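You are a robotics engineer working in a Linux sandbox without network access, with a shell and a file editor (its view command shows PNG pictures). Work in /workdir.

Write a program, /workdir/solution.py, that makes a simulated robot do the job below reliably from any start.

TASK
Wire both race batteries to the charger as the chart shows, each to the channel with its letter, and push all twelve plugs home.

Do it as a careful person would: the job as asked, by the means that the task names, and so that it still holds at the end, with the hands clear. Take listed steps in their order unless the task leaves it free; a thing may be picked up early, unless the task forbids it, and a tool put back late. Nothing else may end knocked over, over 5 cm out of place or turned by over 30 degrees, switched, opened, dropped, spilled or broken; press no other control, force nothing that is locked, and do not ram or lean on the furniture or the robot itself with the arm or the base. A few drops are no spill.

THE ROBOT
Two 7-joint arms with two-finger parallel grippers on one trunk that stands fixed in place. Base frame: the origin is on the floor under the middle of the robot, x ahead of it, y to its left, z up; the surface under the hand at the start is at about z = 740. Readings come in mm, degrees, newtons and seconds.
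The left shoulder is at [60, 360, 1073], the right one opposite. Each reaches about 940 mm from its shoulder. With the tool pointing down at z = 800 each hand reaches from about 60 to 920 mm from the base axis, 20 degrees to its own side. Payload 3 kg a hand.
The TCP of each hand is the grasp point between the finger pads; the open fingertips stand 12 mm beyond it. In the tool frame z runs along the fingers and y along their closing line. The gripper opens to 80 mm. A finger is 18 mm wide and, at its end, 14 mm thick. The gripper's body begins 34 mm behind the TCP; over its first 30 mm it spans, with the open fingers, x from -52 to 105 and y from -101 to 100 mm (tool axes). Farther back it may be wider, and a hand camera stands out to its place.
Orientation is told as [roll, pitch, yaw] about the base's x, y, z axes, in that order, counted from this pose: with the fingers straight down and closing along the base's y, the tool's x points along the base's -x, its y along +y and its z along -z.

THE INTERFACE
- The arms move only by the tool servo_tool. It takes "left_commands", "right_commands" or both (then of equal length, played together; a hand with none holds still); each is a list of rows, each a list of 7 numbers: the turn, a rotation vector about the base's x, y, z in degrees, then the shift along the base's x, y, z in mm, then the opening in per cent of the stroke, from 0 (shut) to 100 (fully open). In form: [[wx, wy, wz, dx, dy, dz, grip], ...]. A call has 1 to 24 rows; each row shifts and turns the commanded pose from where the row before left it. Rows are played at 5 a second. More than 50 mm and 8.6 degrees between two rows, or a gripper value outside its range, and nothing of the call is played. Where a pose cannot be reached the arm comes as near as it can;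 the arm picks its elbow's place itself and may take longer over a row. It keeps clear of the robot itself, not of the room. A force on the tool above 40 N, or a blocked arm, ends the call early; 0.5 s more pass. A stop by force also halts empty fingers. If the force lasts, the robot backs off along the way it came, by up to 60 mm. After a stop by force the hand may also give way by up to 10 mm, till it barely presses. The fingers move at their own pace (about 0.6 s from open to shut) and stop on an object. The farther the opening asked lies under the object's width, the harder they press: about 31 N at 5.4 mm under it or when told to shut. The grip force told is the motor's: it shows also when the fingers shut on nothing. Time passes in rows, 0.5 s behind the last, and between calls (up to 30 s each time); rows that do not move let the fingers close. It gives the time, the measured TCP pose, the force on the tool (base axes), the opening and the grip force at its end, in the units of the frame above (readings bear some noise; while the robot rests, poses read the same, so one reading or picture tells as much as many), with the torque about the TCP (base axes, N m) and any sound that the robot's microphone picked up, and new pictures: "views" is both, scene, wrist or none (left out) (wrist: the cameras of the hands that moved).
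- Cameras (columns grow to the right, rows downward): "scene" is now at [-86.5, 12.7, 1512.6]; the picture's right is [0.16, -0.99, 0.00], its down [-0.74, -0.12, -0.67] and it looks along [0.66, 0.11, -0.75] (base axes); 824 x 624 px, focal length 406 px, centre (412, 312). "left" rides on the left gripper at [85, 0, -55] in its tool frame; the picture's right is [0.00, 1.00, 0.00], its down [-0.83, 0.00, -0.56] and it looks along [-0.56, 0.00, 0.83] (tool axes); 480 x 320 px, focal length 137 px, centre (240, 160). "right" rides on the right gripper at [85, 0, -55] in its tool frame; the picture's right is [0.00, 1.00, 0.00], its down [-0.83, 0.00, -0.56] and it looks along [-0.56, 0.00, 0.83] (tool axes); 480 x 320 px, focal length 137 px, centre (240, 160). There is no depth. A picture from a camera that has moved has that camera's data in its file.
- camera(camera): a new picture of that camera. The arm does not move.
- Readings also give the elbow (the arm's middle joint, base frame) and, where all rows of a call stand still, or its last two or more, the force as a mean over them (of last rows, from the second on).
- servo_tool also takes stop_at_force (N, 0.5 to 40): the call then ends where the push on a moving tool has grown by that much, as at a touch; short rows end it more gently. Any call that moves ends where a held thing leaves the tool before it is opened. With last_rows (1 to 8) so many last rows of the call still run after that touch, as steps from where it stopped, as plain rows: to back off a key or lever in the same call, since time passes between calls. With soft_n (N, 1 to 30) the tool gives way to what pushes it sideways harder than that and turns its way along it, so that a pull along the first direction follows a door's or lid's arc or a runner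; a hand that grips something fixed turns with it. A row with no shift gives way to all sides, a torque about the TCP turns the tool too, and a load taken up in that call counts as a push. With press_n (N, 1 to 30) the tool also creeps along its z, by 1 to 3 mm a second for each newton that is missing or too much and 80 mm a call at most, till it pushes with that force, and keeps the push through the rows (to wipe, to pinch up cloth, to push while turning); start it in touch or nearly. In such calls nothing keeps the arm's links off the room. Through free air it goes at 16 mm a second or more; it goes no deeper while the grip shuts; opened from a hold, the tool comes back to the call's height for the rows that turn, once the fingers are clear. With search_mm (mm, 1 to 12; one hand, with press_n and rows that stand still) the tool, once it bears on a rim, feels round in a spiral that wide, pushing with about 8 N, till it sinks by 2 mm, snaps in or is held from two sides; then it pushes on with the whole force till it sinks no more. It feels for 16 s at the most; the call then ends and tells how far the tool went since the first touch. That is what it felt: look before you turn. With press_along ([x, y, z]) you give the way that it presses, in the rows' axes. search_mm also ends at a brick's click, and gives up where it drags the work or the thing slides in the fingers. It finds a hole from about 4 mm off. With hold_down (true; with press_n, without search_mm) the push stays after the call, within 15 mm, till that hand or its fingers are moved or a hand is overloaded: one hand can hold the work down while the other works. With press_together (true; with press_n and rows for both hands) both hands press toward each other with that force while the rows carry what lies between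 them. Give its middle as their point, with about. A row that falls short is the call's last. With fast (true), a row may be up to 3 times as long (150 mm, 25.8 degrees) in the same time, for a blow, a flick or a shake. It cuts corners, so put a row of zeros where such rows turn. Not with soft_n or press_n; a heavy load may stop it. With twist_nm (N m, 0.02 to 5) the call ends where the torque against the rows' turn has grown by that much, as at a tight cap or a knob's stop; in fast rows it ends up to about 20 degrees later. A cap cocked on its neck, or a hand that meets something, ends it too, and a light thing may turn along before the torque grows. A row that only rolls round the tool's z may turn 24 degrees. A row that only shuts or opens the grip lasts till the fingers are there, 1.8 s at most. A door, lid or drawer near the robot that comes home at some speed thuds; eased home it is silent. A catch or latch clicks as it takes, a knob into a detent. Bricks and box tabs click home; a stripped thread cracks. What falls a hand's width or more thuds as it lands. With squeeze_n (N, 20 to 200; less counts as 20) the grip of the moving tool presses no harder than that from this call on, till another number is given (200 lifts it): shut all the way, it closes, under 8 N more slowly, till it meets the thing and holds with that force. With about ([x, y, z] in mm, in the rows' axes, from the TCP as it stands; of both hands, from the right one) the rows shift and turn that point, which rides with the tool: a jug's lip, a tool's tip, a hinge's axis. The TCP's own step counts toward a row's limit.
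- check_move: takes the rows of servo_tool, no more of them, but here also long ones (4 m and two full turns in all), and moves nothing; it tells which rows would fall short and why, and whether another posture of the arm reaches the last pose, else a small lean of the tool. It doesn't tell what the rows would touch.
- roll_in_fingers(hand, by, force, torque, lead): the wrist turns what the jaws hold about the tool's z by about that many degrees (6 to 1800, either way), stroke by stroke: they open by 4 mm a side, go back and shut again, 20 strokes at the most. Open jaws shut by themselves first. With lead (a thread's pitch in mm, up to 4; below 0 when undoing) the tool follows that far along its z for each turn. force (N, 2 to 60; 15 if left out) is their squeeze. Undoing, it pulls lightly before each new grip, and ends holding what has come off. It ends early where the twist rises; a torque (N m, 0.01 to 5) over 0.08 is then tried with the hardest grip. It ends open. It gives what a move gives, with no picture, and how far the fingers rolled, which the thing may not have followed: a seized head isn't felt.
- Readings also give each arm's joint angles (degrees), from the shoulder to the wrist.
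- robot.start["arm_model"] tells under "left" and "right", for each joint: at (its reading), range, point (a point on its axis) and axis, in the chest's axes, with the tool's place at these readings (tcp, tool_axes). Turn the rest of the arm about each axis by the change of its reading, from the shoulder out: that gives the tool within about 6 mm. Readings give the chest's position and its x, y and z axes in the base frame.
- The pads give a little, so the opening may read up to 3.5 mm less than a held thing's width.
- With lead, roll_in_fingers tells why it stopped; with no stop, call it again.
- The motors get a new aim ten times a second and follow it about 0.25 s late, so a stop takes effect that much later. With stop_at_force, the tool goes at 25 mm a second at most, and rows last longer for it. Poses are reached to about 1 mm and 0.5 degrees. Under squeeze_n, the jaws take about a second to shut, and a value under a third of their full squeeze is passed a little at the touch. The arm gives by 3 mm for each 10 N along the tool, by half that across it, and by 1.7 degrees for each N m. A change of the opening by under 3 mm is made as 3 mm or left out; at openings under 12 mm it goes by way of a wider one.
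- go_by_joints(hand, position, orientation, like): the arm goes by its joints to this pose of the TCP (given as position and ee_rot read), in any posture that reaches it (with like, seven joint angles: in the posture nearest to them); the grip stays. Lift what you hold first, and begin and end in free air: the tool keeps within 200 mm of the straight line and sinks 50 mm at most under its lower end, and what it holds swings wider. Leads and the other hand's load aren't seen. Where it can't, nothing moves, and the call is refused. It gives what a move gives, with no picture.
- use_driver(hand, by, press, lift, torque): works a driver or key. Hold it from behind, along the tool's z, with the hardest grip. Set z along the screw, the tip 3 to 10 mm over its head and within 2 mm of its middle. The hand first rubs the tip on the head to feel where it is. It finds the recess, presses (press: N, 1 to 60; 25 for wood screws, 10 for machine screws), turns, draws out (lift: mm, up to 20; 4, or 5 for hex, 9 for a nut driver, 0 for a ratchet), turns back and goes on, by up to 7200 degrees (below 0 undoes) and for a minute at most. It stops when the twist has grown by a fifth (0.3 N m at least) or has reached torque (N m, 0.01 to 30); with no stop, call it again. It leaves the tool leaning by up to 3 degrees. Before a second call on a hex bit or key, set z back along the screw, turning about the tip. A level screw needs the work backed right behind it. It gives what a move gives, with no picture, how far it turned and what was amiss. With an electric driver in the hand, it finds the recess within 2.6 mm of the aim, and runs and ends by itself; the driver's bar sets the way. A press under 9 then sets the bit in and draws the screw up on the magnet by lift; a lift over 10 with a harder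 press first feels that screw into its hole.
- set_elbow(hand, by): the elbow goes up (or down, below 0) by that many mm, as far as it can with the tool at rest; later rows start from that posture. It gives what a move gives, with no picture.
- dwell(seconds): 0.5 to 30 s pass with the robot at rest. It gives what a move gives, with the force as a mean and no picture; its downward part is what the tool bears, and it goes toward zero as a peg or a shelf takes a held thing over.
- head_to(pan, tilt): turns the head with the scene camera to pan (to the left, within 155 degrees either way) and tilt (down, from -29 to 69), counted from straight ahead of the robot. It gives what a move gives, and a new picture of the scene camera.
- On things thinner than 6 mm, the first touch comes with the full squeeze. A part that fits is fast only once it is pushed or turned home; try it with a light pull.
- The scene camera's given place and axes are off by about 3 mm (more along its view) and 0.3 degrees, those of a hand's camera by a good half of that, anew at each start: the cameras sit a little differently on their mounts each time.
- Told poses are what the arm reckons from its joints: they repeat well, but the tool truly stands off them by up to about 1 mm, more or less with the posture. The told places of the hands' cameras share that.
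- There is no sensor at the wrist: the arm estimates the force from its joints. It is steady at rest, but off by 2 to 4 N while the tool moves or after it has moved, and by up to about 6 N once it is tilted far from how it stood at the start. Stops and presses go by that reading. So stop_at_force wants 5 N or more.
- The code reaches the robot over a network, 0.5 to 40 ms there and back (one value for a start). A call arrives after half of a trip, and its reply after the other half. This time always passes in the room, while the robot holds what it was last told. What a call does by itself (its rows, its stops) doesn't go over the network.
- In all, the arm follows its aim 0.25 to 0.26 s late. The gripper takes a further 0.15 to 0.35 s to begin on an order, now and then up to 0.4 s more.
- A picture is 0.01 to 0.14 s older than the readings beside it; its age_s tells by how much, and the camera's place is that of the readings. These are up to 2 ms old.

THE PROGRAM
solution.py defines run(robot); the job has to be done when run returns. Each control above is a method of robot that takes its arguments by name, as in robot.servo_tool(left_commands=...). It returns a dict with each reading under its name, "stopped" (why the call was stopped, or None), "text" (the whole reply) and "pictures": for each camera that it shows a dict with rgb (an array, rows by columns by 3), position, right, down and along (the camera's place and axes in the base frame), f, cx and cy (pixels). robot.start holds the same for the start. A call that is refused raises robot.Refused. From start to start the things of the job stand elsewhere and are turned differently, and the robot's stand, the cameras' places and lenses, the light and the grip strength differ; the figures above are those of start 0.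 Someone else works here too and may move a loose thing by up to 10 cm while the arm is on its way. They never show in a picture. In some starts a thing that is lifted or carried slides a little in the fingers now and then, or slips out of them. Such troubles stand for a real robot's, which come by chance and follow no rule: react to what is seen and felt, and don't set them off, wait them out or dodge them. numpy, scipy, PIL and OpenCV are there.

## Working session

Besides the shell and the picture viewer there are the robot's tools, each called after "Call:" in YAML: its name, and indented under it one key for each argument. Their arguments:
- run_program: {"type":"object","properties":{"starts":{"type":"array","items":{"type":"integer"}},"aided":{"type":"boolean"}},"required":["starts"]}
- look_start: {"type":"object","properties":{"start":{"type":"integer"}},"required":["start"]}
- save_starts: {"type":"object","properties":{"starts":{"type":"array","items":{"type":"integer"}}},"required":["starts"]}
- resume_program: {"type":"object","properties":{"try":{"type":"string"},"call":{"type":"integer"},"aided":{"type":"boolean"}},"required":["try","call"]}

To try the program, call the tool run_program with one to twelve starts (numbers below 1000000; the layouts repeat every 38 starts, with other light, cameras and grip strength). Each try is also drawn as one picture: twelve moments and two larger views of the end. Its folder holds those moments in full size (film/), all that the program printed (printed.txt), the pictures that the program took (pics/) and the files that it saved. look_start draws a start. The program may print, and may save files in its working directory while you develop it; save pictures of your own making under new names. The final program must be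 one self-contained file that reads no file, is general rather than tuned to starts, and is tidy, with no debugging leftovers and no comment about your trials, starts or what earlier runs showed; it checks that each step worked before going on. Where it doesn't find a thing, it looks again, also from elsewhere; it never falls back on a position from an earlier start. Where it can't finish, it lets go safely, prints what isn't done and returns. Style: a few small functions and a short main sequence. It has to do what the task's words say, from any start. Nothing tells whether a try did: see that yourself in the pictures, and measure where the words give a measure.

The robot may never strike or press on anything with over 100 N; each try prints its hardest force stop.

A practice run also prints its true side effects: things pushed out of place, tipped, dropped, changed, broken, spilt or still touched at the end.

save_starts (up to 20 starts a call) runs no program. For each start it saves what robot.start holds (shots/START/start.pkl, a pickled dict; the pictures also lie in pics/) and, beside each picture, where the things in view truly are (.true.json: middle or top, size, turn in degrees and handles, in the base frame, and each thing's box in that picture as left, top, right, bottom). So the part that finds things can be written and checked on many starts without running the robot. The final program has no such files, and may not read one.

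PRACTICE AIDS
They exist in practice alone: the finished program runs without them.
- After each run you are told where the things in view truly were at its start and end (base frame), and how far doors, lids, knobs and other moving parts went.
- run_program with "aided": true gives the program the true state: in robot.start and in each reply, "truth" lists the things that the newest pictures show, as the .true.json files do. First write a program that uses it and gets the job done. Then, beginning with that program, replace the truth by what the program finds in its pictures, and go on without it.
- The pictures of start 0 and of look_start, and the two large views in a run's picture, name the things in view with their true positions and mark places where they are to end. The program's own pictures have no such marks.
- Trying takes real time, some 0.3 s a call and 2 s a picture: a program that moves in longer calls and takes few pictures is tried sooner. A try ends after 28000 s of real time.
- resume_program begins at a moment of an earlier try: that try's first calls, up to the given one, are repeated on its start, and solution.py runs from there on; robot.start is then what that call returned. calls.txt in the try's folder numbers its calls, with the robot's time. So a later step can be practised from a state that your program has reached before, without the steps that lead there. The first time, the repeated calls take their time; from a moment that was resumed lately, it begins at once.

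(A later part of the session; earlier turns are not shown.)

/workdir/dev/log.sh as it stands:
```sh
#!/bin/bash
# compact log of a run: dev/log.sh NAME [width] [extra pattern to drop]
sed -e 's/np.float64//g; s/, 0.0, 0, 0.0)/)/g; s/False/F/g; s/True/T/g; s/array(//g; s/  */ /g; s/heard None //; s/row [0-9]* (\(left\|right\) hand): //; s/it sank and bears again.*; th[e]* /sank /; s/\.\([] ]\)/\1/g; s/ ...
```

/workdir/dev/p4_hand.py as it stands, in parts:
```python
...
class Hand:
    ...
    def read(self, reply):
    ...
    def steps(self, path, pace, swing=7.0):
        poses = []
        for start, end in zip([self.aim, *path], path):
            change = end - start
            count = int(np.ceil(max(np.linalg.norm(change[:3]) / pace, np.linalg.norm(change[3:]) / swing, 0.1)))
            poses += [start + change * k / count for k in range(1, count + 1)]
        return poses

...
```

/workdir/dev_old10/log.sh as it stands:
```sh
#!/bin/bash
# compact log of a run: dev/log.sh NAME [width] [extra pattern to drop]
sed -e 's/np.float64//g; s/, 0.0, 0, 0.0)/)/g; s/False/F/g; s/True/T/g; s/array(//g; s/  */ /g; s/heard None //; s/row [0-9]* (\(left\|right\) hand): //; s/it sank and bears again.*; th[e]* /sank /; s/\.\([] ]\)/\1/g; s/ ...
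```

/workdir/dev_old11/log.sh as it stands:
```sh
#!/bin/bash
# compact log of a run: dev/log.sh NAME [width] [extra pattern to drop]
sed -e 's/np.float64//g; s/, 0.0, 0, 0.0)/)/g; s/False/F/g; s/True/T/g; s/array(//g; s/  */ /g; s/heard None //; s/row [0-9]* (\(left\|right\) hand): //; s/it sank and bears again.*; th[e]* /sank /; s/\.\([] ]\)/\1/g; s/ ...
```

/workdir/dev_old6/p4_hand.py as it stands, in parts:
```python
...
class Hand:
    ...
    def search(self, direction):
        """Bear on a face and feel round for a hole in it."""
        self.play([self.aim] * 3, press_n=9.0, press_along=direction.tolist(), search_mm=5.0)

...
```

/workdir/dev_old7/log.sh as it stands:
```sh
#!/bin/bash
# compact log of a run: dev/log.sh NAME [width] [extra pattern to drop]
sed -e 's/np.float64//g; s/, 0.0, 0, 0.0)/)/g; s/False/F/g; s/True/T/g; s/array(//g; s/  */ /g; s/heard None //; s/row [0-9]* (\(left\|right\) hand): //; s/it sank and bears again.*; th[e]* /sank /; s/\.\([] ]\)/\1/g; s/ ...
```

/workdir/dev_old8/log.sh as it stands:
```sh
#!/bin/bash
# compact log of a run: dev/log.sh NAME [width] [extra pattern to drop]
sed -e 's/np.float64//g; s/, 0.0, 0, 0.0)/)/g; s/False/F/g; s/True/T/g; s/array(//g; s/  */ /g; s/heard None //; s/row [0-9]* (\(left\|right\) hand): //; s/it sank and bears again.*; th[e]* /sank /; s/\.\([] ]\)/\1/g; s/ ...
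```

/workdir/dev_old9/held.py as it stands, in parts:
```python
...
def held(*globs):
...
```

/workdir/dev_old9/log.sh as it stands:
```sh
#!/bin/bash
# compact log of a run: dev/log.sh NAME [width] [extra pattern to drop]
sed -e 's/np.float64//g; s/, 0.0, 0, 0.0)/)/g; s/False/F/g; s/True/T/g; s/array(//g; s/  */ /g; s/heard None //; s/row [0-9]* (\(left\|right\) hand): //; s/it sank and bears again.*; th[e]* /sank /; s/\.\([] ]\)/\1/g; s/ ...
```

View /workdir/v/a.png

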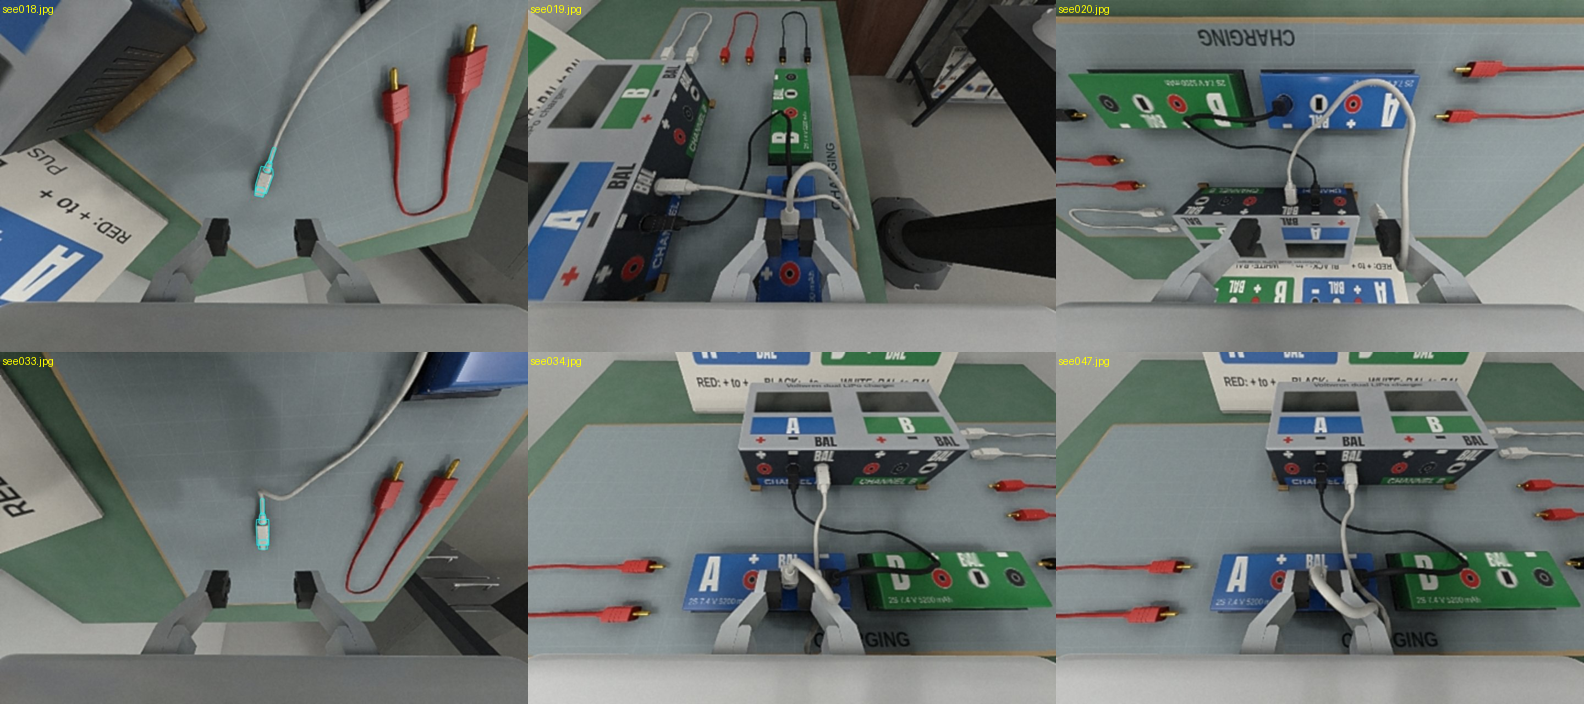

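```bash
cd /workdir; a=$(grep -n "gripped 318.7" runs/047_start201/printed.txt | cut -d: -f1); sed -n "$a,+135p" runs/047_start201/printed.txt | sed -e 's/np.float64//g; s/  */ /g; s/ step//; s/\[ /[/g; s/\.\([] ]\)/\1/g' | cut -c1-90 | awk '/peck|regrip|pushed|!/{print "\n" $0; next}{printf "%s|", $0}' | head -c 5000
```

```text
 gripped 318.7 11.1 [0.2 0 0.5] 0| see#19 328.9 | droop 1.05| [-0.2 -0.2 12.4] [-0.2 -0.8 0.6] | [-0.2 0 10.5] [-0.3 -0.2 0.1] | [-0 0 8.5] [0.2 -0.3 0.6] | [0.1 0 8 ] [0 -0.3 3.7] | [0.2 0.1 8 ] [-1.1 0.4 7.1] | [0.3 0 8 ] [-2.7 0.9 11.6] | [0.5 -0.4 7.7] [-2.9 1.4 14.8] | [0.5 -0.7 7.5] [-3.6 -0.2 18.7] | [0.5 -0.8 7.4] [-3.9 0.2 21.3] | [0.5 -1 7.4] [-2.3 -0.3 22.7] | [0.6 -1.5 7 ] [-2.9 -0.6 24.9] |
 peck 341.4 (0, 0) touch 0.0 easy 0.2 depth 1.0 force 25
 [0.3 -2.1 9.7] [-0.3 -0.9 0.5] | [0.6 -2 8.4] [0.8 -1.1 0.5] | [0.5 -2.1 6.9] [0.5 -2.4 3.3] | [0.6 -2.3 6.7] [-0.4 -1.9 8.1] | [0.7 -2.6 6.6] [-0.8 -1.3 10.5] | [0.6 -3.2 6.4] [1.2 -2.5 11.9] | [0.6 -3.2 6.3] [0.4 -2 16.7] | [0.6 -3.2 6.3] [-0.3 -1.7 19.1] | [0.6 -3.4 6.2] [-0.7 -1.7 21 ] | [0.9 -3.8 5.9] [-1.1 -1.8 23.1] |
 peck 353.2 (2.2, 0) touch 0.0 easy 1.6 depth 2.1 force 23
 [0.2 2.3 10.9] [-0.8 -0.8 0.4] | [0.3 2.4 7.9] [-1.3 0.1 0.6] | [0.5 2.4 6.8] [-0.9 0 1.9] | [0.7 2.3 6.8] [-1.9 0.5 6.7] | [0.7 2.3 6.7] [-0.7 0.3 8.8] | [0.7 2.2 6.7] [-1.7 0.7 13.7] | [0.8 1.7 6.5] [-2.4 0.9 15.9] | [0.8 1.7 6.5] [-3.1 1.6 19 ] | [0.9 1.3 6.3] [-3.9 1.1 22.9] | [0.7 1.3 6.1] [-3.8 -0.5 25.7] |
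 peck 366.4 (-2.2, 0) touch 0.0 easy 1.3 depth 1.9 force 26
 [-1.3 -0.9 9.9] [-0.3 -1.3 0.7] | [-1.4 -0.9 8.3] [-1.2 -0.4 0.8] | [-1.3 -0.8 5.9] [-1.2 -0.6 2.2] | [-1.3 -0.9 5.9] [-2.3 0 6.6] | [-1.3 -0.9 5.9] [-2.9 0 8.8] | [-1.2 -0.9 5.9] [-4 0.8 13.3] | [-1.2 -1 5.9] [-2.1 -0.4 13.9] | [-1.1 -1 5.8] [-3.6 1.2 20.4] | [-1.2 -1.5 5.6] [-3.2 0 21.8] | [-1.2 -3.1 4.4] [-2.6 -1.2 22.1] | [-1.2 -3.6 3.9] [-1.9 -3 23.4] |
 peck 378.8 (1.1, 1.9) touch 0.0 easy 2.1 depth 4.1 force 23

 regrip 378.8 4.1 23
 [-0.8 -3.5 8 ] [-2.3 0.7 5.6] | [-0.8 -3.5 8 ] [-3.4 1.3 10.5] | [-0.7 -3.6 8 ] [-3.8 1.3 12.6] | [-0.7 -3.6 8 ] [-4.6 1.9 18 ] | [-0.7 -3.6 8 ] [-3.6 2.1 19.9] | [-0.7 -3.6 8 ] [-3.8 2.2 22.6] | [-0.6 -3.6 7.9] [-4.2 2.1 24.2] | [-0.6 -3.7 7.9] [-4.4 0.8 23.9] | [-0.5 -3.9 7.8] [-5.5 2.8 29.9] | [-0.6 -3.9 7.8] [-4 1.8 32.3] |
 regrip 390.9 0.2 32
 [-0.5 -3.8 7.8] [-1.5 1.2 5 ] | [-0.3 -3.8 7.7] [-2.3 1.4 9.6] | [-0.2 -3.8 7.7] [-3.4 2.2 12.9] | [-0 -3.8 7.6] [-3.8 2.1 15.1] | [-0 -3.8 7.6] [-3.2 2.6 19.6] | [0.3 -3.9 7.4] [-3.1 2.7 22.1] | [0.7 -3.8 7.2] [-2.8 2.5 24.4] | [0.8 -3.8 7.1] [-2.1 3.7 28.1] | [1.2 -3.7 7.1] [-2 2.8 29.3] | [1.4 -3.7 7.1] [-1.9 2.7 28.4] | [1.7 -3.6 6.9] [-2 3.5 32.5] |
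 regrip 403.9 1.1 32

 pushed 409.1 False [1.9 -3.3 8.2] 0.0
white plug of battery A: the plug sticks before it is home| lettering 0.73 [0.5 0 ]|follow 423.6 8 [0.5 0.3 0 ] -0.3| see#20 423.6 | see#21 428.1 r 0.94 (-71 216 5) h-89 p0 | r 0.84 (-113 216 5) h-89 p0| see#22 434.5 r 0.86 (-71 217 5) h-89 p0 | r 0.99 (-113 217 5) h-88 p0| see#23 440.4 r 0.56 (-71 216 5) h-89 p0 | w 0.73 (40 173 5) h133 p-0|plan ('A', 'A', 'white') (-15, True, 0, 0, 0) [60 250 6] 40 True| see#24 446.6 w 1.00 (39 174 7) h134 p2| lay down at 45| lettering 0.92 [0.5 0.5]|follow 478.5 8 [0.4 0.4 0 ] -0.2| see#25 478.5 | see#26 483.0 r 0.93 (-71 216 5) h-89 p0 | r 0.85 (-113 216 6) h-89 p0 | w 0.86 (48 237 6)|plan ('A', 'A', 'white') (0, False, 0, 0, 0) [50 270 6] 46 True| see#27 493.2 w 0.77 (48 237 6) h95 p-0| lay down at 45| lettering 0.91 [0.5 0.5]|follow 515.5 8 [0.3 0.4 0 ] -0.3| see#28 515.5 | see#29 520.0 r 0.86 (-113 216 5) h-89 p0 | r 0.93 (-71 216 6) h-89 p0 | w 0.80 (38 254 5)|plan ('A', 'A', 'white') (30, False, 0.0, 0, 3) [-86 64 25] 91 False| see#30 530.3 w 0.69 (38 254 6) h90 p-0| short [724.8 194.4 779 89.8 -30 0 ] [728.6 192.1 790.8] 5.2|white plug of battery A: the left hand was stopped on its way| short [728.6 192.1 874.1 88.7 -25.1 -1.1] [725.2 192.8 861.7] 5.3| caught 538.3 [725.2 192.8 861.7] [-1 1.7 1.4]| lettering 0.91 [0.5 0.5]|follow 549.6 8 [0.5 0.4 0 ] -0.2| see#31 549.6 | see#32 554.1 r 0.86 (-113 216 6) h-89 p0 | r 0.94 (-71 215 5) h-88 p-0 | w 0.80 (38 253 5|plan ('A', 'A', 'white') (30, False, 0.0, 0, 3) [-86 64 25] 91 False| see#33 564.4 w 0.69 (38 253 6) h90 p0| gripped 570.6 10.1 [-0 0 -0.3] 0| see#34 582.2 | droop 0.17| lay down at 90| short [724.9 193.8 775.4 89.5 -30 0 ] [726.4 191.3 788.4] 6.2|white plug of battery A: the left hand was stopped on its way| short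 [726.4 191.3 874.1 88.3 -24.1 -1.3] [723.1 193 861.8] 6.3| caught 596.4 [723.1 193 861.8] [-0.7 3 0.9]| lettering 0.91 [0.5 0.5]|follow 607.7 8 [0.4 0.3 0 ] -0.2| see#35 607.7 | see#36 612.2 r 0.85 (-113 216 5) h-89 p0 | r 0.87 (-71 216 5) h-89 p0 | w 0.89 (32 201 5)|plan ('A', 'A', 'white') (0, True, 0, 0, 0) [60 250 6] 40 True| see#37 617.8 w 0.81 (32 200 7) h107 p-0| lay down at 45| lettering 0.92 [0.5 0.5]|follow 643.6 8 [0.4 0.5 0 ] -0.2| see#38 643.6 | see#39 648.2 r 0.95 (-71 216 5) h-89 p0 | r 0.86 (-113 215 5) h-89 p0 | w 0.76 (45 229 5)|plan ('A', 'A', 'white') (0, False, 0, 0, 0) [60 260 6] 42 True| see#40 658.3 w 0.71 (45 229 6) h89 p-1| lay down at 45| lettering 0.91 [0.5 0.5]|follow 681.0 8 [0.4 0.4 0 ] -0.2| see#41 681.0 | see#42 685.5 r 0.86 (-113 216 5) h-89 p-0 | r 0.91 (-71 216 5) h-8
```

```bash
cd /workdir; cat > dev/t23.py <<'E'
import glob,re,numpy as np,collections
for run in sorted(glob.glob('runs/037_*')+glob.glob('runs/039_*')+glob.glob('runs/041_*')+glob.glob('runs/04[7-9]_*')+glob.glob('runs/05*_*')):
    L=open(run+'/printed.txt').read().splitlines(); key=None; steps=[]; pecks=[]; reg=0
    for i,l in enumerate(L):
        m=re.search(r"plan \('(\w+)', '(.)', '(\w+)'\) \(([^,]*), \w+, [^,]*, ([^,]*),",l)
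        if m: key=m.groups(); pecks=[]; steps=[]; reg=0; g=None; dr=None; at=None; held=''
        if l.startswith('   gripped'): g=re.sub(r'\s+',' ',l.split(None,2)[2])
        if 'held: ' in l and not pecks: held=re.sub(r'\s+',' ',l.split('want')[1])
        if l.startswith('     step'): steps.append([np.array(x.split(),float) for x in re.findall(r'\[([^\]]*)\]',l)[:2]])
        if l.startswith('   peck') and key:
            m=re.search(r'(\(.*\)) touch (\S+) easy (\S+) depth (\S+) force (\S+)',l)
            if m: pecks.append('%s e%s d%s f%s @%s'%(m.group(1).replace(' ',''),*m.groups()[2:],steps[-1][0][:2].tolist())); steps=[]
        if l.startswith('   regrip'): reg+=1
        if l.startswith('   pushed') and key and key[0]!='charger' and key[2]=='white' and (len(pecks)>1 or reg):
            print(run[5:],key[1],'lean',key[3],'skew',key[4],g,held,l.split()[2],'R',reg); print('     ',' | '.join(pecks[:5]))
E
python3 dev/t23.py | cut -c1-260
```

```text
037_start22 A lean 30 skew 15 11.2 [0.3 0. 0.4]  [-0. 0. -2.] tilt 2 yaw 4.0 False R 0
      (0,0) e0.5 d0.5 f16 @[0.5, 0.3] | (2.2,0) e-1.2 d-1.2 f12 @[0.4, -2.0] | (-2.2,0) e-1.2 d-1.2 f13 @[-0.4, 2.1] | (1.1,1.9) e-1.3 d-1.3 f11 @[-1.8, -0.9] | (-1.1,-1.9) e-0.4 d-0.4 f10 @[1.5, 0.5]
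037_start22 A lean 30 skew -5 12.2 [ 0.5 -0. 0.5]  [-0. 3. 0.] tilt 11 yaw -11.0 False R 0
      (0,0) e2.3 d2.3 f10 @[0.9, 0.2] | (2.2,0) e1.3 d1.3 f10 @[-0.2, -2.2] | (-2.2,0) e1.0 d1.0 f13 @[0.2, 2.6] | (1.1,1.9) e0.9 d0.9 f11 @[-1.5, -1.2] | (-1.1,-1.9) e2.6 d2.6 f15 @[1.6, 0.5]
037_start22 A lean 30 skew -5 11.2 [-0.2 0. -0.5]  [-0. 2. -1.] tilt 11 yaw 0.0 False R 0
      (0,0) e-0.4 d-0.4 f14 @[0.8, 0.1] | (2.2,0) e0.1 d0.1 f13 @[1.1, -2.4] | (-2.2,0) e-0.4 d-0.4 f10 @[0.6, 2.0] | (1.1,1.9) e-0.1 d-0.1 f12 @[-1.0, -1.1] | (-1.1,-1.9) e-0.3 d-0.3 f12 @[2.3, 0.8]
037_start25 B lean 30 skew 0 10.9 [-0.5 -0. -0.3]  [108. 128. -24.] tilt 90 yaw -93.0 True R 0
      (0,0) e2.6 d2.6 f10 @[1.1, -0.1] | (2.2,0) e-0.6 d-0.6 f10 @[0.7, 2.9] | (-2.2,0) e3.4 d6.6 f8 @[0.9, -0.9]
037_start28 A lean 30 skew 15 11.4 [ 0.4 -0. 0.5]  [ 0. -0. 1.] tilt 2 yaw 3.0 False R 0
      (0,0) e0.9 d0.9 f10 @[1.0, -0.4] | (2.2,0) e0.8 d0.8 f13 @[1.0, -2.1] | (-2.2,0) e0.9 d0.9 f11 @[0.7, 2.6] | (1.1,1.9) e2.8 d2.8 f13 @[-0.4, -1.0] | (-1.1,-1.9) e0.8 d0.8 f12 @[2.3, 1.2]
037_start28 B lean 15 skew -10 11.3 [-0.2 -0. -0.6]  [106. 128. -22.] tilt 90 yaw -96.0 False R 0
      (0,0) e2.9 d2.9 f9 @[0.2, 0.2] | (2.2,0) e1.1 d1.1 f13 @[-0.2, 2.1] | (-2.2,0) e1.1 d1.1 f14 @[-0.2, -2.1] | (1.1,1.9) e2.8 d2.8 f10 @[1.2, 1.1] | (-1.1,-1.9) e1.1 d1.1 f13 @[-2.4, -1.1]
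037_start28 B lean 15 skew 0 12.0 [ 0.4 0. -0.1]  [106. 128. -21.] tilt 90 yaw -96.0 False R 0
      (0,0) e0.6 d0.6 f16 @[0.4, 0.2] | (2.2,0) e0.2 d0.2 f9 @[0.1, 2.1] | (-2.2,0) e1.2 d1.2 f13 @[0.6, -2.3] | (1.1,1.9) e0.6 d0.6 f13 @[1.8, 1.0] | (-1.1,-1.9) e-0.1 d-0.1 f14 @[-2.0, -0.2]
037_start28 B lean 15 skew 0 11.5 [-0.9 0. 0.1]  [106. 127. -22.] tilt 90 yaw -96.0 False R 0
      (0,0) e-1.3 d-1.3 f10 @[0.5, -0.1] | (2.2,0) e-1.2 d-1.2 f15 @[0.3, 2.3] | (-2.2,0) e-1.3 d-1.3 f15 @[0.4, -1.8] | (1.1,1.9) e-1.3 d-1.3 f11 @[2.5, 1.2] | (-1.1,-1.9) e-1.0 d-1.0 f13 @[-1.6, -0.6]
037_start28 A lean 30 skew -20 11.5 [ 1.2 -0. 0.3]  [0. 2. 5.] tilt 13 yaw -2.0 False R 3
      (0,0) e6.6 d6.7 f24 @[0.2, 0.1]
037_start29 B lean 15 skew -15 11.2 [-0.2 0. -0.3]  [105. 128. -22.] tilt 90 yaw -90.0 True R 0
      (0,0) e2.6 d2.6 f13 @[0.2, -0.1] | (2.2,0) e4.2 d10.7 f10 @[-0.3, 1.8]
039_start18 B lean 15 skew -10 10.9 [0.3 0. 0.4] 0  [ 0. 165. -15.] tilt 0 yaw 0.0 False R 3
      (0,0) e4.5 d5.4 f25 @[0.5, 1.6]
039_start19 B lean 15 skew 5 11.1 [-0.5 -0. -0.1] 0  [ 4. 163. -17.] tilt 1 yaw -1.0 True R 0
      (0,0) e-0.6 d-0.2 f25 @[0.6, -0.1] | (2.2,0) e-0.3 d-0.1 f24 @[0.8, 2.9] | (-2.2,0) e4.0 d7.8 f9 @[1.0, -2.2]
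039_start24 B lean 25 skew 20 11.2 [ 0. -0. 0.1] 0  [ 1. 166. -15.] tilt 1 yaw -2.0 True R 0
      (0,0) e-0.8 d-0.7 f24 @[1.0, -0.1] | (2.2,0) e2.6 d6.9 f10 @[0.8, 1.5]
039_start29 A lean 30 skew 0 11.6 [ 0.7 -0. 0.3] 0  [-1. -0. -0.] tilt 3 yaw 7.0 True R 0
      (0,0) e1.5 d1.8 f26 @[0.2, -0.0] | (2.2,0) e0.2 d0.3 f25 @[-0.0, -1.7] | (-2.2,0) e0.5 d0.5 f23 @[0.3, 1.9] | (1.1,1.9) e1.1 d1.2 f24 @[-1.3, -0.6] | (-1.1,-1.9) e0.3 d0.4 f25 @[2.1, 0.9]
039_start29 B lean 15 skew 5 11.2 [ 0.4 -0. -0.4] 0  [ 4. 165. -15.] tilt 1 yaw 0.0 True R 0
      (0,0) e-0.7 d-0.6 f26 @[0.8, 0.0] | (2.2,0) e2.1 d7.2 f9 @[0.4, 1.8]
039_start34 A lean 30 skew 15 11.1 [ 0. -0. 0.] 0  [ 0. 3. -1.] tilt 3 yaw -4.0 True R 0
      (0,0) e-0.4 d-0.3 f27 @[1.0, 0.4] | (2.2,0) e0.4 d0.4 f24 @[0.5, -1.9] | (-2.2,0) e-0.6 d-0.4 f25 @[0.1, 2.3] | (1.1,1.9) e-0.3 d-0.2 f24 @[-1.0, -0.4] | (-1.1,-1.9) e-0.3 d-0.3 f25 @[2.4, 1.3]
039_start35 B lean 15 skew -10 11.2 [-1. -0. 0.5] 0  [101. 128. -20.] tilt 89 yaw -95.0 True R 1
      (0,0) e1.9 d4.2 f24 @[0.1, 0.5]
041_start100 A lean 30 skew 15 11.0 [ 0.3 -0. 0. ] 0  [0. 1. 1.] tilt 1 yaw -2.0 True R 0
      (0,0) e1.6 d1.7 f28 @[0.5, 1.0] | (2.2,0) e3.7 d9.6 f11 @[0.3, -1.2]
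041_start100 B lean 15 skew -10 11.2 [-0.1 0. -0.2] 0  [ 4. 164. -15.] tilt 1 yaw -2.0 True R 1
      (0,0) e-0.0 d2.5 f26 @[0.4, 0.7]
047_start200 B lean 15 skew -15 11.0 [ 0.6 0. -0. ] 0  True R 0
      (0,0) e0.9 d1.0 f23 @[0.1, -0.1] | (2.2,0) e4.0 d8.6 f10 @[0.2, 1.2]
047_start201 A lean 30 skew 15 11.1 [0.2 0. 0.5] 0  False R 3
      (0,0) e0.2 d1.0 f25 @[0.6, -1.5] | (2.2,0) e1.6 d2.1 f23 @[0.9, -3.8] | (-2.2,0) e1.3 d1.9 f26 @[0.7, 1.3] | (1.1,1.9) e2.1 d4.1 f23 @[-1.2, -3.6]
047_start201 A lean 30 skew -20 10.1 [-0.7 0. -0.7] 0  True R 0
      (0,0) e-2.2 d-2.0 f23 @[0.1, 0.0] | (2.2,0) e-1.8 d-1.4 f23 @[1.9, 0.0] | (-2.2,0) e-1.5 d-1.1 f24 @[-2.7, 0.1] | (1.1,1.9) e-1.1 d-0.5 f24 @[2.3, -1.2] | (-1.1,-1.9) e-0.7 d-0.3 f24 @[-1.6, 2.1]
047_start201 B lean 15 skew -15 11.1 [-0. -0. -0.4] 0  True R 1
      (0,0) e9.0 d12.4 f26 @[-0.3, -0.5]
047_start202 A lean 30 skew 15 11.1 [ 0. -0. -0.5] 0  True R 0
      (0,0) e0.3 d0.4 f23 @[0.8, -0.1] | (2.2,0) e2.5 d8.4 f18 @[0.9, -1.6]
047_start204 B lean 15 skew -15 10.9 [0.6 0. 0. ] 0  True R 0
      (0,0) e5.5 d5.6 f25 @[0.3, -0.9] | (2.2,0) e7.6 d12.3 f21 @[0.4, 1.4]
047_start205 A lean 30 skew 0 11.0 [-0.5 0. 0.8] 0  True R 0
      (0,0) e0.1 d0.2 f27 @[0.1, 0.4] | (2.2,0) e3.0 d6.7 f18 @[1.0, -2.1]
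```

```bash
cd /workdir; cat > dev/t24.py <<'E'
import glob,re,numpy as np,collections
R=[]
for run in sorted(glob.glob('runs/039_*')+glob.glob('runs/04[0-7]_*')):
    L=open(run+'/printed.txt').read().splitlines(); key=None; steps=[]; pecks=[]; reg=0
    for i,l in enumerate(L):
        m=re.search(r"plan \('(\w+)', '(.)', '(\w+)'\) \(([^,]*), \w+, [^,]*, ([^,]*),",l)
        if m: key=m.groups(); pecks=[]; steps=[]; reg=0
        if l.startswith('     step'): steps.append([np.array(x.split(),float) for x in re.findall(r'\[([^\]]*)\]',l)[:2]])
        if l.startswith('   peck') and key and key[0]!='charger' and key[2]=='white':
            m=re.search(r'(\(.*\)) touch (\S+) easy (\S+) depth (\S+) force (\S+)',l); pecks.append(1)
            nxt=next(x for x in L[i+1:] if 'peck' in x or 'pushed' in x); last='peck' not in nxt
            res=('click' if 'True' in nxt else 'FAIL') if last else 'miss'
            if last and 'regrip' in L[i+1]: res+='R'
            z=np.array([8-s[0][2] for s in steps]); f=np.array([s[1][2] for s in steps]); xy=np.array([s[0][:2] for s in steps])
            t=z[np.argmax(f>3.5)]; hard=np.argmax(f>11) if (f>11).any() else len(f)-1
            sw=xy[:,1]*(1 if key[1]=='B' else -1)
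            R.append((res,round(float(m.group(3))-t,1),run[5:],len(pecks),'touch %.1f easy %s depth %s fmax %.0f creep %.1f'%(t,m.group(3),m.group(4),f.max(),(sw[hard:]-sw[hard])[np.abs(sw[hard:]-sw[hard]).argmax()]), ' '.join('%.1f/%.0f'%(a-t,b) for a,b in zip(z,f) if b>3.5)))
            steps=[]
        if l.startswith('   peck'): steps=[]
c=[r for r in R if r[0]!='miss']
print(collections.Counter(r[0] for r in R))
print('fmax of clicks',sorted(int(re.search(r'fmax (\d+)',r[4]).group(1)) for r in R if r[0]=='click'))
print('creep of clicks',sorted(float(re.search(r'creep (\S+)',r[4]).group(1)) for r in R if r[0]=='click'))
print('creep of misses',sorted(float(re.search(r'creep (\S+)',r[4]).group(1)) for r in R if r[0]=='miss' and r[2][:3] in('039','041','047')))
for r in sorted(c):
    if r[0]!='FAIL' and (r[0]!='click' or int(re.search(r'fmax (\d+)',r[4]).group(1))>17): print(*r)
E
python3 dev/t24.py | cut -c1-420
```

```text
Counter({'miss': 88, 'click': 68, 'FAIL': 7, 'clickR': 3, 'FAILR': 2})
fmax of clicks [10, 11, 12, 12, 12, 12, 12, 12, 13, 13, 13, 13, 13, 13, 13, 13, 13, 13, 13, 13, 13, 14, 14, 14, 14, 14, 14, 14, 14, 14, 14, 14, 14, 15, 15, 15, 15, 15, 15, 15, 16, 16, 16, 16, 16, 16, 17, 17, 17, 17, 17, 18, 18, 18, 18, 18, 19, 19, 19, 19, 20, 20, 21, 21, 21, 21, 22, 23]
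creep of clicks [-0.8, -0.8, -0.7, -0.7, -0.6, -0.5, -0.4, -0.4, -0.4, -0.4, -0.4, -0.4, -0.4, -0.4, -0.3, -0.3, -0.3, -0.3, -0.3, -0.3, -0.2, -0.2, -0.2, -0.2, -0.2, -0.2, -0.2, -0.1, -0.1, -0.1, -0.1, -0.1, -0.1, -0.1, -0.1, -0.1, -0.1, -0.1, -0.1, -0.1, 0.0, 0.0, 0.0, 0.0, 0.0, 0.0, 0.1, 0.1, 0.1, 0.1, 0.1, 0.1, 0.1, 0.2, 0.2, 0.2, 0.2, 0.2, 0.2, 0.2, 0.2, 0.3, 0.3, 0.3, 0.5, 0.7, 1.3, 1.5]
creep of misses [-0.4, -0.2, -0.2, -0.2, -0.1, -0.1, -0.1, 0.0, 0.0, 0.0, 0.0, 0.0, 0.0, 0.1, 0.1, 0.1, 0.1, 0.1, 0.1, 0.1, 0.1, 0.2, 0.2, 0.2, 0.2, 0.3, 0.3, 0.4, 0.4, 0.6, 0.9, 1.5]
FAILR 0.0 047_start201 4 touch 2.1 easy 2.1 depth 4.1 fmax 23 creep 2.7 0.0/7 0.0/9 0.0/13 0.0/14 0.1/20 0.3/22 1.5/22 2.0/23
FAILR 0.3 039_start18 1 touch 4.2 easy 4.5 depth 5.4 fmax 25 creep 1.0 0.0/4 0.2/8 0.3/7 0.3/14 0.3/15 0.4/22 0.7/18 1.2/25
click 0.0 041_start101 1 touch 3.1 easy 3.1 depth 11.0 fmax 21 creep 1.3 0.0/6 0.0/11 0.1/13 0.1/18 0.1/21 3.7/11 4.4/15 7.9/10
click 0.1 041_start101 1 touch -0.3 easy -0.2 depth 8.3 fmax 18 creep 1.5 0.0/7 0.0/12 0.1/14 2.3/10 2.3/14 3.7/13 4.1/18 6.3/16 8.6/17
click 0.2 039_start33 1 touch 5.2 easy 5.4 depth 11.7 fmax 19 creep 0.1 0.0/8 0.2/11 0.2/18 2.3/16 2.7/19 6.5/12
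click 0.2 041_start94 1 touch 1.3 easy 1.5 depth 7.9 fmax 18 creep 0.2 0.0/7 0.1/10 0.2/13 0.3/13 1.8/14 2.3/18 3.8/18 6.6/14
click 0.3 047_start206 1 touch 1.8 easy 2.1 depth 8.8 fmax 20 creep -0.8 0.0/6 0.1/7 0.3/14 0.4/17 1.4/15 2.3/20 2.7/18 7.0/15
click 0.3 047_start208 1 touch 0.5 easy 0.8 depth 6.9 fmax 18 creep 0.2 0.0/8 0.3/11 0.3/13 0.4/18 3.4/10 6.4/10
click 0.8 039_start19 1 touch 0.0 easy 0.8 depth 7.5 fmax 21 creep -0.7 0.0/9 0.1/11 1.1/14 2.0/12 2.4/16 3.0/19 3.7/21 7.5/14
click 0.9 041_start93 1 touch 3.2 easy 4.1 depth 9.9 fmax 22 creep -0.8 0.0/4 0.4/8 0.6/11 1.0/14 1.0/15 1.1/22 6.0/12 6.7/12
click 0.9 047_start211 1 touch 2.4 easy 3.3 depth 9.7 fmax 20 creep -0.4 0.0/6 0.8/7 0.9/10 1.9/12 2.1/15 2.4/17 3.1/20 7.3/10
click 1.0 041_start113 1 touch 1.2 easy 2.2 depth 8.8 fmax 23 creep -0.5 0.0/4 0.0/9 1.0/10 1.1/13 1.2/18 1.2/21 1.3/20 3.7/20 3.9/23 7.6/14
click 1.0 047_start204 1 touch 2.5 easy 3.5 depth 8.1 fmax 19 creep -0.4 0.0/4 0.7/7 0.7/10 1.0/14 1.0/18 3.1/17 3.3/19 5.6/11
click 1.2 039_start22 1 touch 3.7 easy 4.9 depth 10.2 fmax 18 creep -0.3 0.0/8 1.2/11 1.8/12 2.5/16 2.8/17 4.5/18 6.5/10
click 1.3 047_start204 2 touch 6.3 easy 7.6 depth 12.3 fmax 21 creep -0.2 0.0/4 0.8/8 1.3/10 2.2/11 2.7/14 3.3/16 3.7/13 5.1/19 6.0/21
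click 1.8 039_start29 7 touch 0.2 easy 2.0 depth 8.6 fmax 19 creep -0.4 0.0/4 0.7/7 0.8/10 1.8/12 1.9/14 2.0/16 3.8/17 4.1/17 4.5/19 8.4/16
click 2.0 047_start202 2 touch 0.5 easy 2.5 depth 8.4 fmax 21 creep -0.7 0.0/4 0.6/6 1.0/7 1.7/10 2.0/11 2.9/14 3.1/15 3.8/17 4.3/21 6.3/21 7.9/18
click 2.1 041_start111 1 touch -0.7 easy 1.4 depth 7.0 fmax 19 creep -0.4 0.0/4 1.2/6 1.5/8 2.0/11 2.2/14 3.2/15 3.5/18 3.9/19 7.7/15
click 2.6 047_start205 2 touch 0.4 easy 3.0 depth 6.7 fmax 18 creep 0.2 0.0/4 0.7/6 1.6/10 2.6/10 3.0/12 3.4/14 5.6/15 6.3/18
clickR 0.1 041_start100 1 touch -0.1 easy -0.0 depth 2.5 fmax 26 creep -0.5 0.0/7 0.0/11 0.3/13 0.3/12 0.6/17 1.6/19 2.1/22 2.6/26
clickR 0.2 047_start201 1 touch 8.8 easy 9.0 depth 12.4 fmax 26 creep -0.5 0.0/7 0.2/9 0.5/13 2.8/13 3.2/15 3.5/15 3.6/18 3.6/26
clickR 0.5 039_start35 1 touch 1.4 easy 1.9 depth 4.2 fmax 24 creep -0.2 0.0/8 0.1/12 0.9/15 1.5/16 1.8/21 2.2/22 2.8/24
```

```bash
cd /workdir; cat > dev/t25.py <<'E'
import glob,re,numpy as np
R=[]
for run in sorted(glob.glob('runs/03[6-9]_*')+glob.glob('runs/04[0-3]_*')):
    L=open(run+'/printed.txt').read().splitlines(); key=None; steps=[]; pecks=[]; reg=0
    for i,l in enumerate(L):
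        m=re.search(r"plan \('(\w+)', '(.)', '(\w+)'\) \(([^,]*),",l)
        if m: key=m.groups(); pecks=[]; steps=[]; reg=0; g=None; dr=None; at=None; held=None
        if l.startswith('   gripped'): g=l.split(None,2)[2]
        if 'held: ' in l and not pecks and key:
            m=re.search(r'\[([^\]]*)\] tilt (\d+)',l); held=(np.array(m.group(1).split(),float),int(m.group(2)))
        if l.startswith('     step'): steps.append([np.array(x.split(),float) for x in re.findall(r'\[([^\]]*)\]',l)[:2]])
        if l.startswith('   peck') and key:
            m=re.search(r'touch (\S+) easy (\S+) depth (\S+) force (\S+)',l)
            if m: pecks.append(tuple(map(float,m.groups()))); at=steps[-1][0] if steps else None; steps=[]
        if l.startswith('   regrip'): reg+=1
        if l.startswith('   pushed') and key and key[0]!='charger' and key[2]!='white' and pecks and held and np.abs(held[0]).max()<9:
            s=1 if key[1]=='B' else -1
            R.append((held[1],reg>0,'%.1f'%pecks[-1][2] if reg else '', key[1]+key[2][0],at[0],s*at[1],len(pecks)))
import collections
for t in sorted(set(r[0] for r in R)):
    v=[r for r in R if r[0]==t]; print('tilt',t,'n',len(v),'jam',sum(r[1] for r in v),' '.join('%s:%s(f%.1f,x%.1f)%s'%(r[3],r[2],r[5],r[4],'*'*(r[6]>1)) for r in v if r[1]),'| free fwd',np.round([r[5] for r in v if not r[1]],1).tolist()[:14])
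E
python3 dev/t25.py; python3 dev/sum.py '039_*' '041_*' | grep '{\|SLIP\|not ' | cut -c1-420
```

```text
tilt 0 n 6 jam 0  | free fwd [-0.7, 0.8, 0.5, 0.1, 0.2, 0.2]
tilt 1 n 19 jam 0  | free fwd [-0.9, 0.6, -1.3, -0.4, -0.7, -0.1, 1.9, 1.1, -0.1, 0.1, 0.2, 0.5, -0.4, -0.9]
tilt 2 n 17 jam 0  | free fwd [-0.1, -0.5, -0.5, 0.6, 0.4, -3.7, 0.3, 0.4, 2.1, -0.2, 0.2, -0.3, 0.2, 0.1]
tilt 3 n 32 jam 2 Ab:10.5(f0.2,x0.1) Ab:9.0(f-0.5,x0.9) | free fwd [-0.7, 1.1, 0.2, 0.1, 0.1, 0.6, 1.2, 1.3, 0.5, -1.4, -0.8, -0.9, -1.3, 0.5]
tilt 4 n 22 jam 6 Br:8.5(f-0.7,x1.6) Ar:0.1(f-0.0,x2.1) Ab:9.5(f0.7,x-0.1) Ar:9.9(f2.1,x-0.3)* Ar:8.7(f2.0,x0.2)* Ar:8.0(f-0.5,x0.3) | free fwd [-1.1, -0.8, -1.1, -0.9, 0.4, -0.1, -1.2, -0.4, -0.7, -0.2, -0.3, 1.0, 0.7, -0.1]
tilt 5 n 18 jam 15 Ab:8.9(f0.6,x0.5) Ab:10.3(f-0.7,x-0.4) Bb:9.5(f-1.2,x-0.2) Ab:9.9(f-0.6,x-0.2) Ar:9.3(f0.4,x1.3) Br:6.1(f1.8,x0.7)* Ab:10.5(f0.4,x0.3) Ab:8.5(f0.0,x0.5) Bb:8.5(f0.8,x0.3) Bb:6.5(f1.4,x0.6) Bb:8.1(f2.0,x0.7)* Ab:10.9(f-0.2,x1.4) Ab:11.2(f-0.9,x-0.1) Bb:8.7(f0.3,x0.2) Ab:9.5(f-0.3,x0.6) | free fwd [-1.0, -4.5, -1.6]
tilt 6 n 5 jam 5 Ar:7.8(f1.5,x-0.2) Ab:6.1(f1.9,x0.1)* Br:8.6(f-0.9,x1.0) Ab:8.4(f0.4,x0.0) Ar:6.6(f1.5,x0.8) | free fwd []
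tilt 7 n 3 jam 2 Bb:7.8(f-0.2,x0.4) Ar:6.0(f1.0,x0.4) | free fwd [0.6]
tilt 8 n 5 jam 5 Br:7.8(f2.1,x-0.3)* Ab:11.8(f-0.1,x-0.1) Ab:7.6(f-0.4,x0.7) Bb:6.1(f1.5,x0.5) Ab:5.4(f0.2,x0.5) | free fwd []
tilt 9 n 1 jam 0  | free fwd [-0.8]
tilt 10 n 1 jam 1 Bb:6.8(f0.5,x-2.4)* | free fwd []
tilt 17 n 1 jam 1 Bb:2.6(f1.8,x0.9) | free fwd []
039_start18: cb.+ Ab..R+ cw.+ Aw~ Aw.+{on its way}x7 cr.+ Br~ Br.+ cw~ cw.+ Bw~ Bw.RRR-{it is home} Bw~{on its way}x2 Bw{on its way}x3{at the socket}x7[ pop  [ 519.]{on its way}x7[ thud  [748.]{come out again}{on its way}x7{at the socket}x7 not home: red plug of channel A; red plug of battery A; black plug of channel B; white plug of channel B; black plug of battery B; white plug of battery B
039_start19: cb.+ Ab~ Ab.+ cw.+F40R Aw~ Aw.+ cr{was not felt}x7 cr.+ Br~ Br.R+ cwSLIP{on its way} cw.+ Bw~ Bw...+ cb.+ Bb~ Bb.+ cr.+ ArSLIP{on its way}x2 Ar.........-{not click home} Ar{(gap 13.2 mm)} Ar{(gap 13.6 mm)} Ar~ Ar~ not home: red plug of battery A
039_start24: cb.+ Ab.R+ cw.+ Aw~ Aw.+ cr.+ Ar.+ cr.+[ pop  [746.8]{come out again} Br~ Br.........-{not click home} Br..R+ cw~ cw.+ Bw~ Bw..+ cb.+ Bb..+ cr~ cr.+ all twelve plugs are home
039_start29: cb.+ Ab.R+ cw.+[ pop  [708.8]{come out again} Aw~ Aw.......+ cr.+ Ar.+ cr.+ Br~ Br..+ cw.+ Bw~ Bw..+ cb.+ Bb~ Bb.+{at the socket} cw~{it was seen}x2{at the socket}x2 cw~{it was seen}{at the socket} not home: white plug of channel A
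039_start33: cbF40.+ Ab.R+ cw.+[ pop  [688.5]{come out again} Aw~ Aw.+ cr.+ Ar.+ cr.+ Br~ Br.+ cw.+ Bw~ Bw.+ cb.+ Bb~ Bb.+{at the socket}x7 not home: white plug of channel A
039_start34: cb.+ Ab.+ cw.+F40 Aw~ Aw.......+ cr{was not felt}x7 cr.+ Br~ Br.+ cw.+ Bw~ Bw.+ cb.+ Bb~ Bb.+ cr.+ Ar.+ all twelve plugs are home
039_start35: cb.+ Ab...+ cw.{can; nothing moved}C cr.+ Br~ Br.+ cw.+ Bw~ Bw.R+ cb.+ Bb~ Bb.R+{at the socket}x7 cr.+ Ar.+ not home: white plug of channel A; white plug of battery A
039_start37: cb.+ Ab.R+ cw...R-{on its way} cw~{on its way}C cwF40{on its way}x5 crF40{on its way} cr{down on something} cr~ cr{down on something} cr~F40{on its way} cr{down on something} cr~F40{on its way}F40{on its way}F40{on its way} cr~F40{on its way}F40{on its way}F40{on its way}F40{on its way} cw{it was seen}F40{on its way}F40{on its way}F40{on its way}F40{on its way}F40{on its way}F40{on its way}F40{on its way
041_start101: cb.+ Ab~ Ab.+ cw.R+ Aw~ Aw.+ cr.+ Ar.+ cr.-L.-{not click home} cr.+ Br~{(gap 0.0 mm)} Br~ Br.+ cw.+ Bw~ Bw.+ cb.R+ Bb.+ all twelve plugs are home
041_start105: cbSLIP{on its way} cb.+ Ab.+ cw.+ Aw~ Aw.+ cr.+ Ar.+ cr.+ Br~ Br.+ cw.+ Bw~ Bw.+ cb.+ Bb.R+ all twelve plugs are home
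041_start111: cb.+ Ab~ Ab.R+ cw.+ Aw~ Aw.+ cr.+ Ar.R+ cr.+ Br~ Br.+ cw.+ Bw~ Bw.+ cbSLIPSLIP.-SLIP{(gap 0.0 mm)}{cannot be gripped}x35 not home: black plug of channel B; black plug of battery B
041_start113: cb.+ Ab~ Ab.+ cw.+ Aw~ Aw~ Aw~ Aw~ Aw~ Aw.+ cr.+ Ar.+ cr.-{not click home} cr.+{cannot be gripped} Br~{(gap 0.0 mm)} Br~ Br~ Br{between the fingers} Br~ Br.+ cw.+ Bw~ Bw.+ cb.+ Bb~ Bb.R+ all twelve plugs are home
```

```bash
cd /workdir; grep -l "held thing left" runs/03[3-9]_*/printed.txt runs/04[0-37]_*/printed.txt | while read f; do echo "== $f"; grep -B3 "held thing left" $f | grep -v "step\|see#" | sed -e 's/np.float64//g; s/  */ /g' | cut -c1-170 | head -6; done; dev/log.sh 039_start19 150 'lettering\|unreachable\|follow' | tail -42 | sed -e 's/[bw] [01]\.[0-9]* ([^)]*) h-\?[0-9]*\( p-\?[0-9]*\)\?\( e([^)]*)\)\? *|\? *//g'
```

```text
== runs/034_start11/printed.txt
plan ('charger', 'A', 'red') (0, False, 0.0, 0, 0.0) [18. 92. 40.] [1. 0. 0.] False
 gripped 451.0 11.2 [ 0.4 -0. -0.5]
 ! left 452.2 heard None row 4 (left hand): the held thing left the tool; the commanded pose is now [573.6 164.3 834.3] [-1.8 0.1 0.3]
--
plan ('charger', 'B', 'white') (0, False, 0.0, 0, 0.0) [ 18. -92. 40.] [1. 0. 0.] False
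 gripped 792.4 11.1 [-0.6 0. -0.2]
== runs/034_start16/printed.txt
 unreachable left hand would fall short: row 9 (row 9: joint 2, 5 at its end (1 is at the shoulder); short by 22.0 mm and 1
plan ('A', 'A', 'black') (0, False, 0, 0, 0.0) [ 8. 227. 13.] [16. 0. 0.] True
 ! left 586.5 heard None row 5 (left hand): the held thing left the tool; the commanded pose is now [711.5 269.6 792.8] [ 0.6 0.3 -0.9]
== runs/036_start21/printed.txt
 unreachable right hand would fall short: row 3 (row 3: the arm is stretched; short by 39.0 mm and 58.0 degrees; another po
plan ('B', 'B', 'red') (15, False, 8, 15, 0.0) [ 47. -242. 19.] [-38. -15. 8.] True
 ! right 112.1 heard None row 11 (right hand): the held thing left the tool; the commanded pose is n [ 732.6 -123.2 793.6] [-1.3 -0.6 2. ]
--
plan ('charger', 'B', 'black') (0, False, 0.0, 0, 0.0) [ 18. -60. 40.] [1. 0. 0.] False
 gripped 368.7 11.2 [-0.1 -0. 0.3]
== runs/039_start19/printed.txt
plan ('charger', 'B', 'white') (0, False, 0.0, 0, 0.0) [ 31. -92. 32.] -1 False
 gripped 991.9 11.1 [-0.6 0. 0. ] 0
 ! right 993.8 heard None row 7 (right hand): the held thing left the tool; the commanded pose is no [ 695.9 -242.8 836. ] [-1.1 -0.3 -0.5]
--
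plan ('A', 'A', 'red') (15, False, 0.0, 0, 0.0) [-86. 96. 25.] 89 False
 gripped 1481.8 12.0 [2.2 0. 4.8] 15
== runs/041_start105/printed.txt
plan ('charger', 'A', 'black') (0, False, 0.0, 0, 0.0) [31. 60. 32.] 0 False
 gripped 88.3 11.3 [-0.1 0. 0.7] 0
 ! left 89.8 heard None row 5 (left hand): the held thing left the tool; the commanded pose is now [745.5 113.5 834.7] [ 0.9 -0.2 -1.8]
== runs/041_start111/printed.txt
 ! right 932.9 heard None row 1 (right hand): the held thing left the tool; the commanded pose is no [ 717.4 -181.1 787.8] [-0.7 0.7 -1.4]
 ! left 932.9 heard None row 1 (right hand): the held thing left the tool; the commanded pose is no [770.1 -53.7 821.9] [1.9 0.7 2.3]
 peck 932.9 (0, 0) touch 3.9 easy 4.8 depth 16.0 force 1
 pushed 932.9 False [ 2. 0.5 -0.3] 0.0
 ! right 933.3 heard None row 1 (right hand): the held thing left the tool; the commanded pose is no [ 717.3 -181.1 787.8] [-0.8 0.8 -1.4]
 see#89 1473.7 r 0.67 (-55 202 9) h76 p21 e(1 -2 -0)
 gripped 1481.8 12.0 [2.2 0 4.8] 15
 ! left 1483.4 the held thing left the tool; the commanded pose is now [651.4 167.9 836.1] [1.4 -2.7 -0.8]
red plug of battery A: the left hand was stopped on its way
 see#91 1495.4 r 0.94 (-42 196 6) h70 e(-0 -2 -4)
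plan ('A', 'A', 'red') (15, F) [-86 96 25] 89 F
 see#92 1505.7 r 0.66 (-42 197 10) h74 p22 e(0 -1 0)
 gripped 1514.4 12.0 [2.8 0 4.8] 15
 ! left 1515.5 the held thing left the tool; the commanded pose is now [664.8 162.9 835.6] [1.3 -2 -1.8]
red plug of battery A: the left hand was stopped on its way
 see#94 1528.0 r 0.97 (-36 192 6) h73 e(-0 -2 -3)
plan ('A', 'A', 'red') (15, F, 0.0, 10, 0.0) [-86 96 25] 89 F
 see#95 1538.6 r 0.71 (-36 192 8) h74 p15 e(0 -1 0)
 gripped 1547.1 11.3 [2.9 0 4.3] 15
 held: [-0 0 -1] tilt 2 yaw -1.0
 peck 1567.6 (0, 0) touch 0.2 easy 0.1 depth 0.4 force 25
 peck 1579.0 (2.2, 0) touch 0.3 easy 0.3 depth 0.6 force 27
 peck 1590.4 (-2.2, 0) touch 0.4 easy 0.5 depth 0.6 force 24
 peck 1601.8 (1.1, 1.9) touch 0.4 easy 0.5 depth 0.7 force 24
 peck 1613.2 (-1.1, -1.9) touch 0.3 easy 0.4 depth 0.6 force 25
 peck 1624.6 (-1.1, 1.9) touch 0.3 easy 0.4 depth 0.7 force 25
 peck 1636.0 (1.1, -1.9) touch 0.4 easy 0.5 depth 0.7 force 24
 peck 1647.4 (4.4, 0) touch 0.5 easy 0.5 depth 0.8 force 24
 peck 1658.8 (-4.4, 0) touch 0.3 easy 0.4 depth 0.7 force 25
 pushed 1659.6 F [-0.4 3.5 17.7] 11.3
 held: [-0 0 -1] tilt 2 yaw -1.0
red plug of battery A: the plug did not click home
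 see#99 1685.4 r 1.05 (-42 179 5) h93 e(-0 -3 -4)
plan ('A', 'A', 'red') (15, F) [-86 96 25] 89 F
 see#100 1695.3 r 0.61 (-41 180 10) h99 p23 e(1 -2 1)
red plug of battery A: the fingers do not hold the plug squarely (gap 13.2 mm)
 see#102 1720.4 r 1.09 (-42 179 6) h94 e(-0 -3 -4)
plan ('A', 'A', 'red') (15, F) [-86 96 25] 89 F
 see#103 1730.6 r 0.60 (-41 180 10) h99 p24 e(1 -2 1)
red plug of battery A: the fingers do not hold the plug squarely (gap 13.6 mm)
 see#105 1755.2 r 0.99 (-42 179 6) h93 e(0 -3 -4)
plan ('A', 'A', 'red') (0, F, 0, 0, 0) [-40 210 6] 41 T
 see#106 1765.7 r 0.60 (-41 180 10) h99 p25 e(1 -1 1)
 see#107 1790.5 r 1.15 (-43 194 6) h74 e(-1 -2 -5)
plan ('A', 'A', 'red') (0, F, -8, 0, 0) [-20 190 6] 22 T
 see#108 1802.1 r 0.57 (-42 196 11) h79 p27 e(0 -1 1)
not home: red plug of battery A
```

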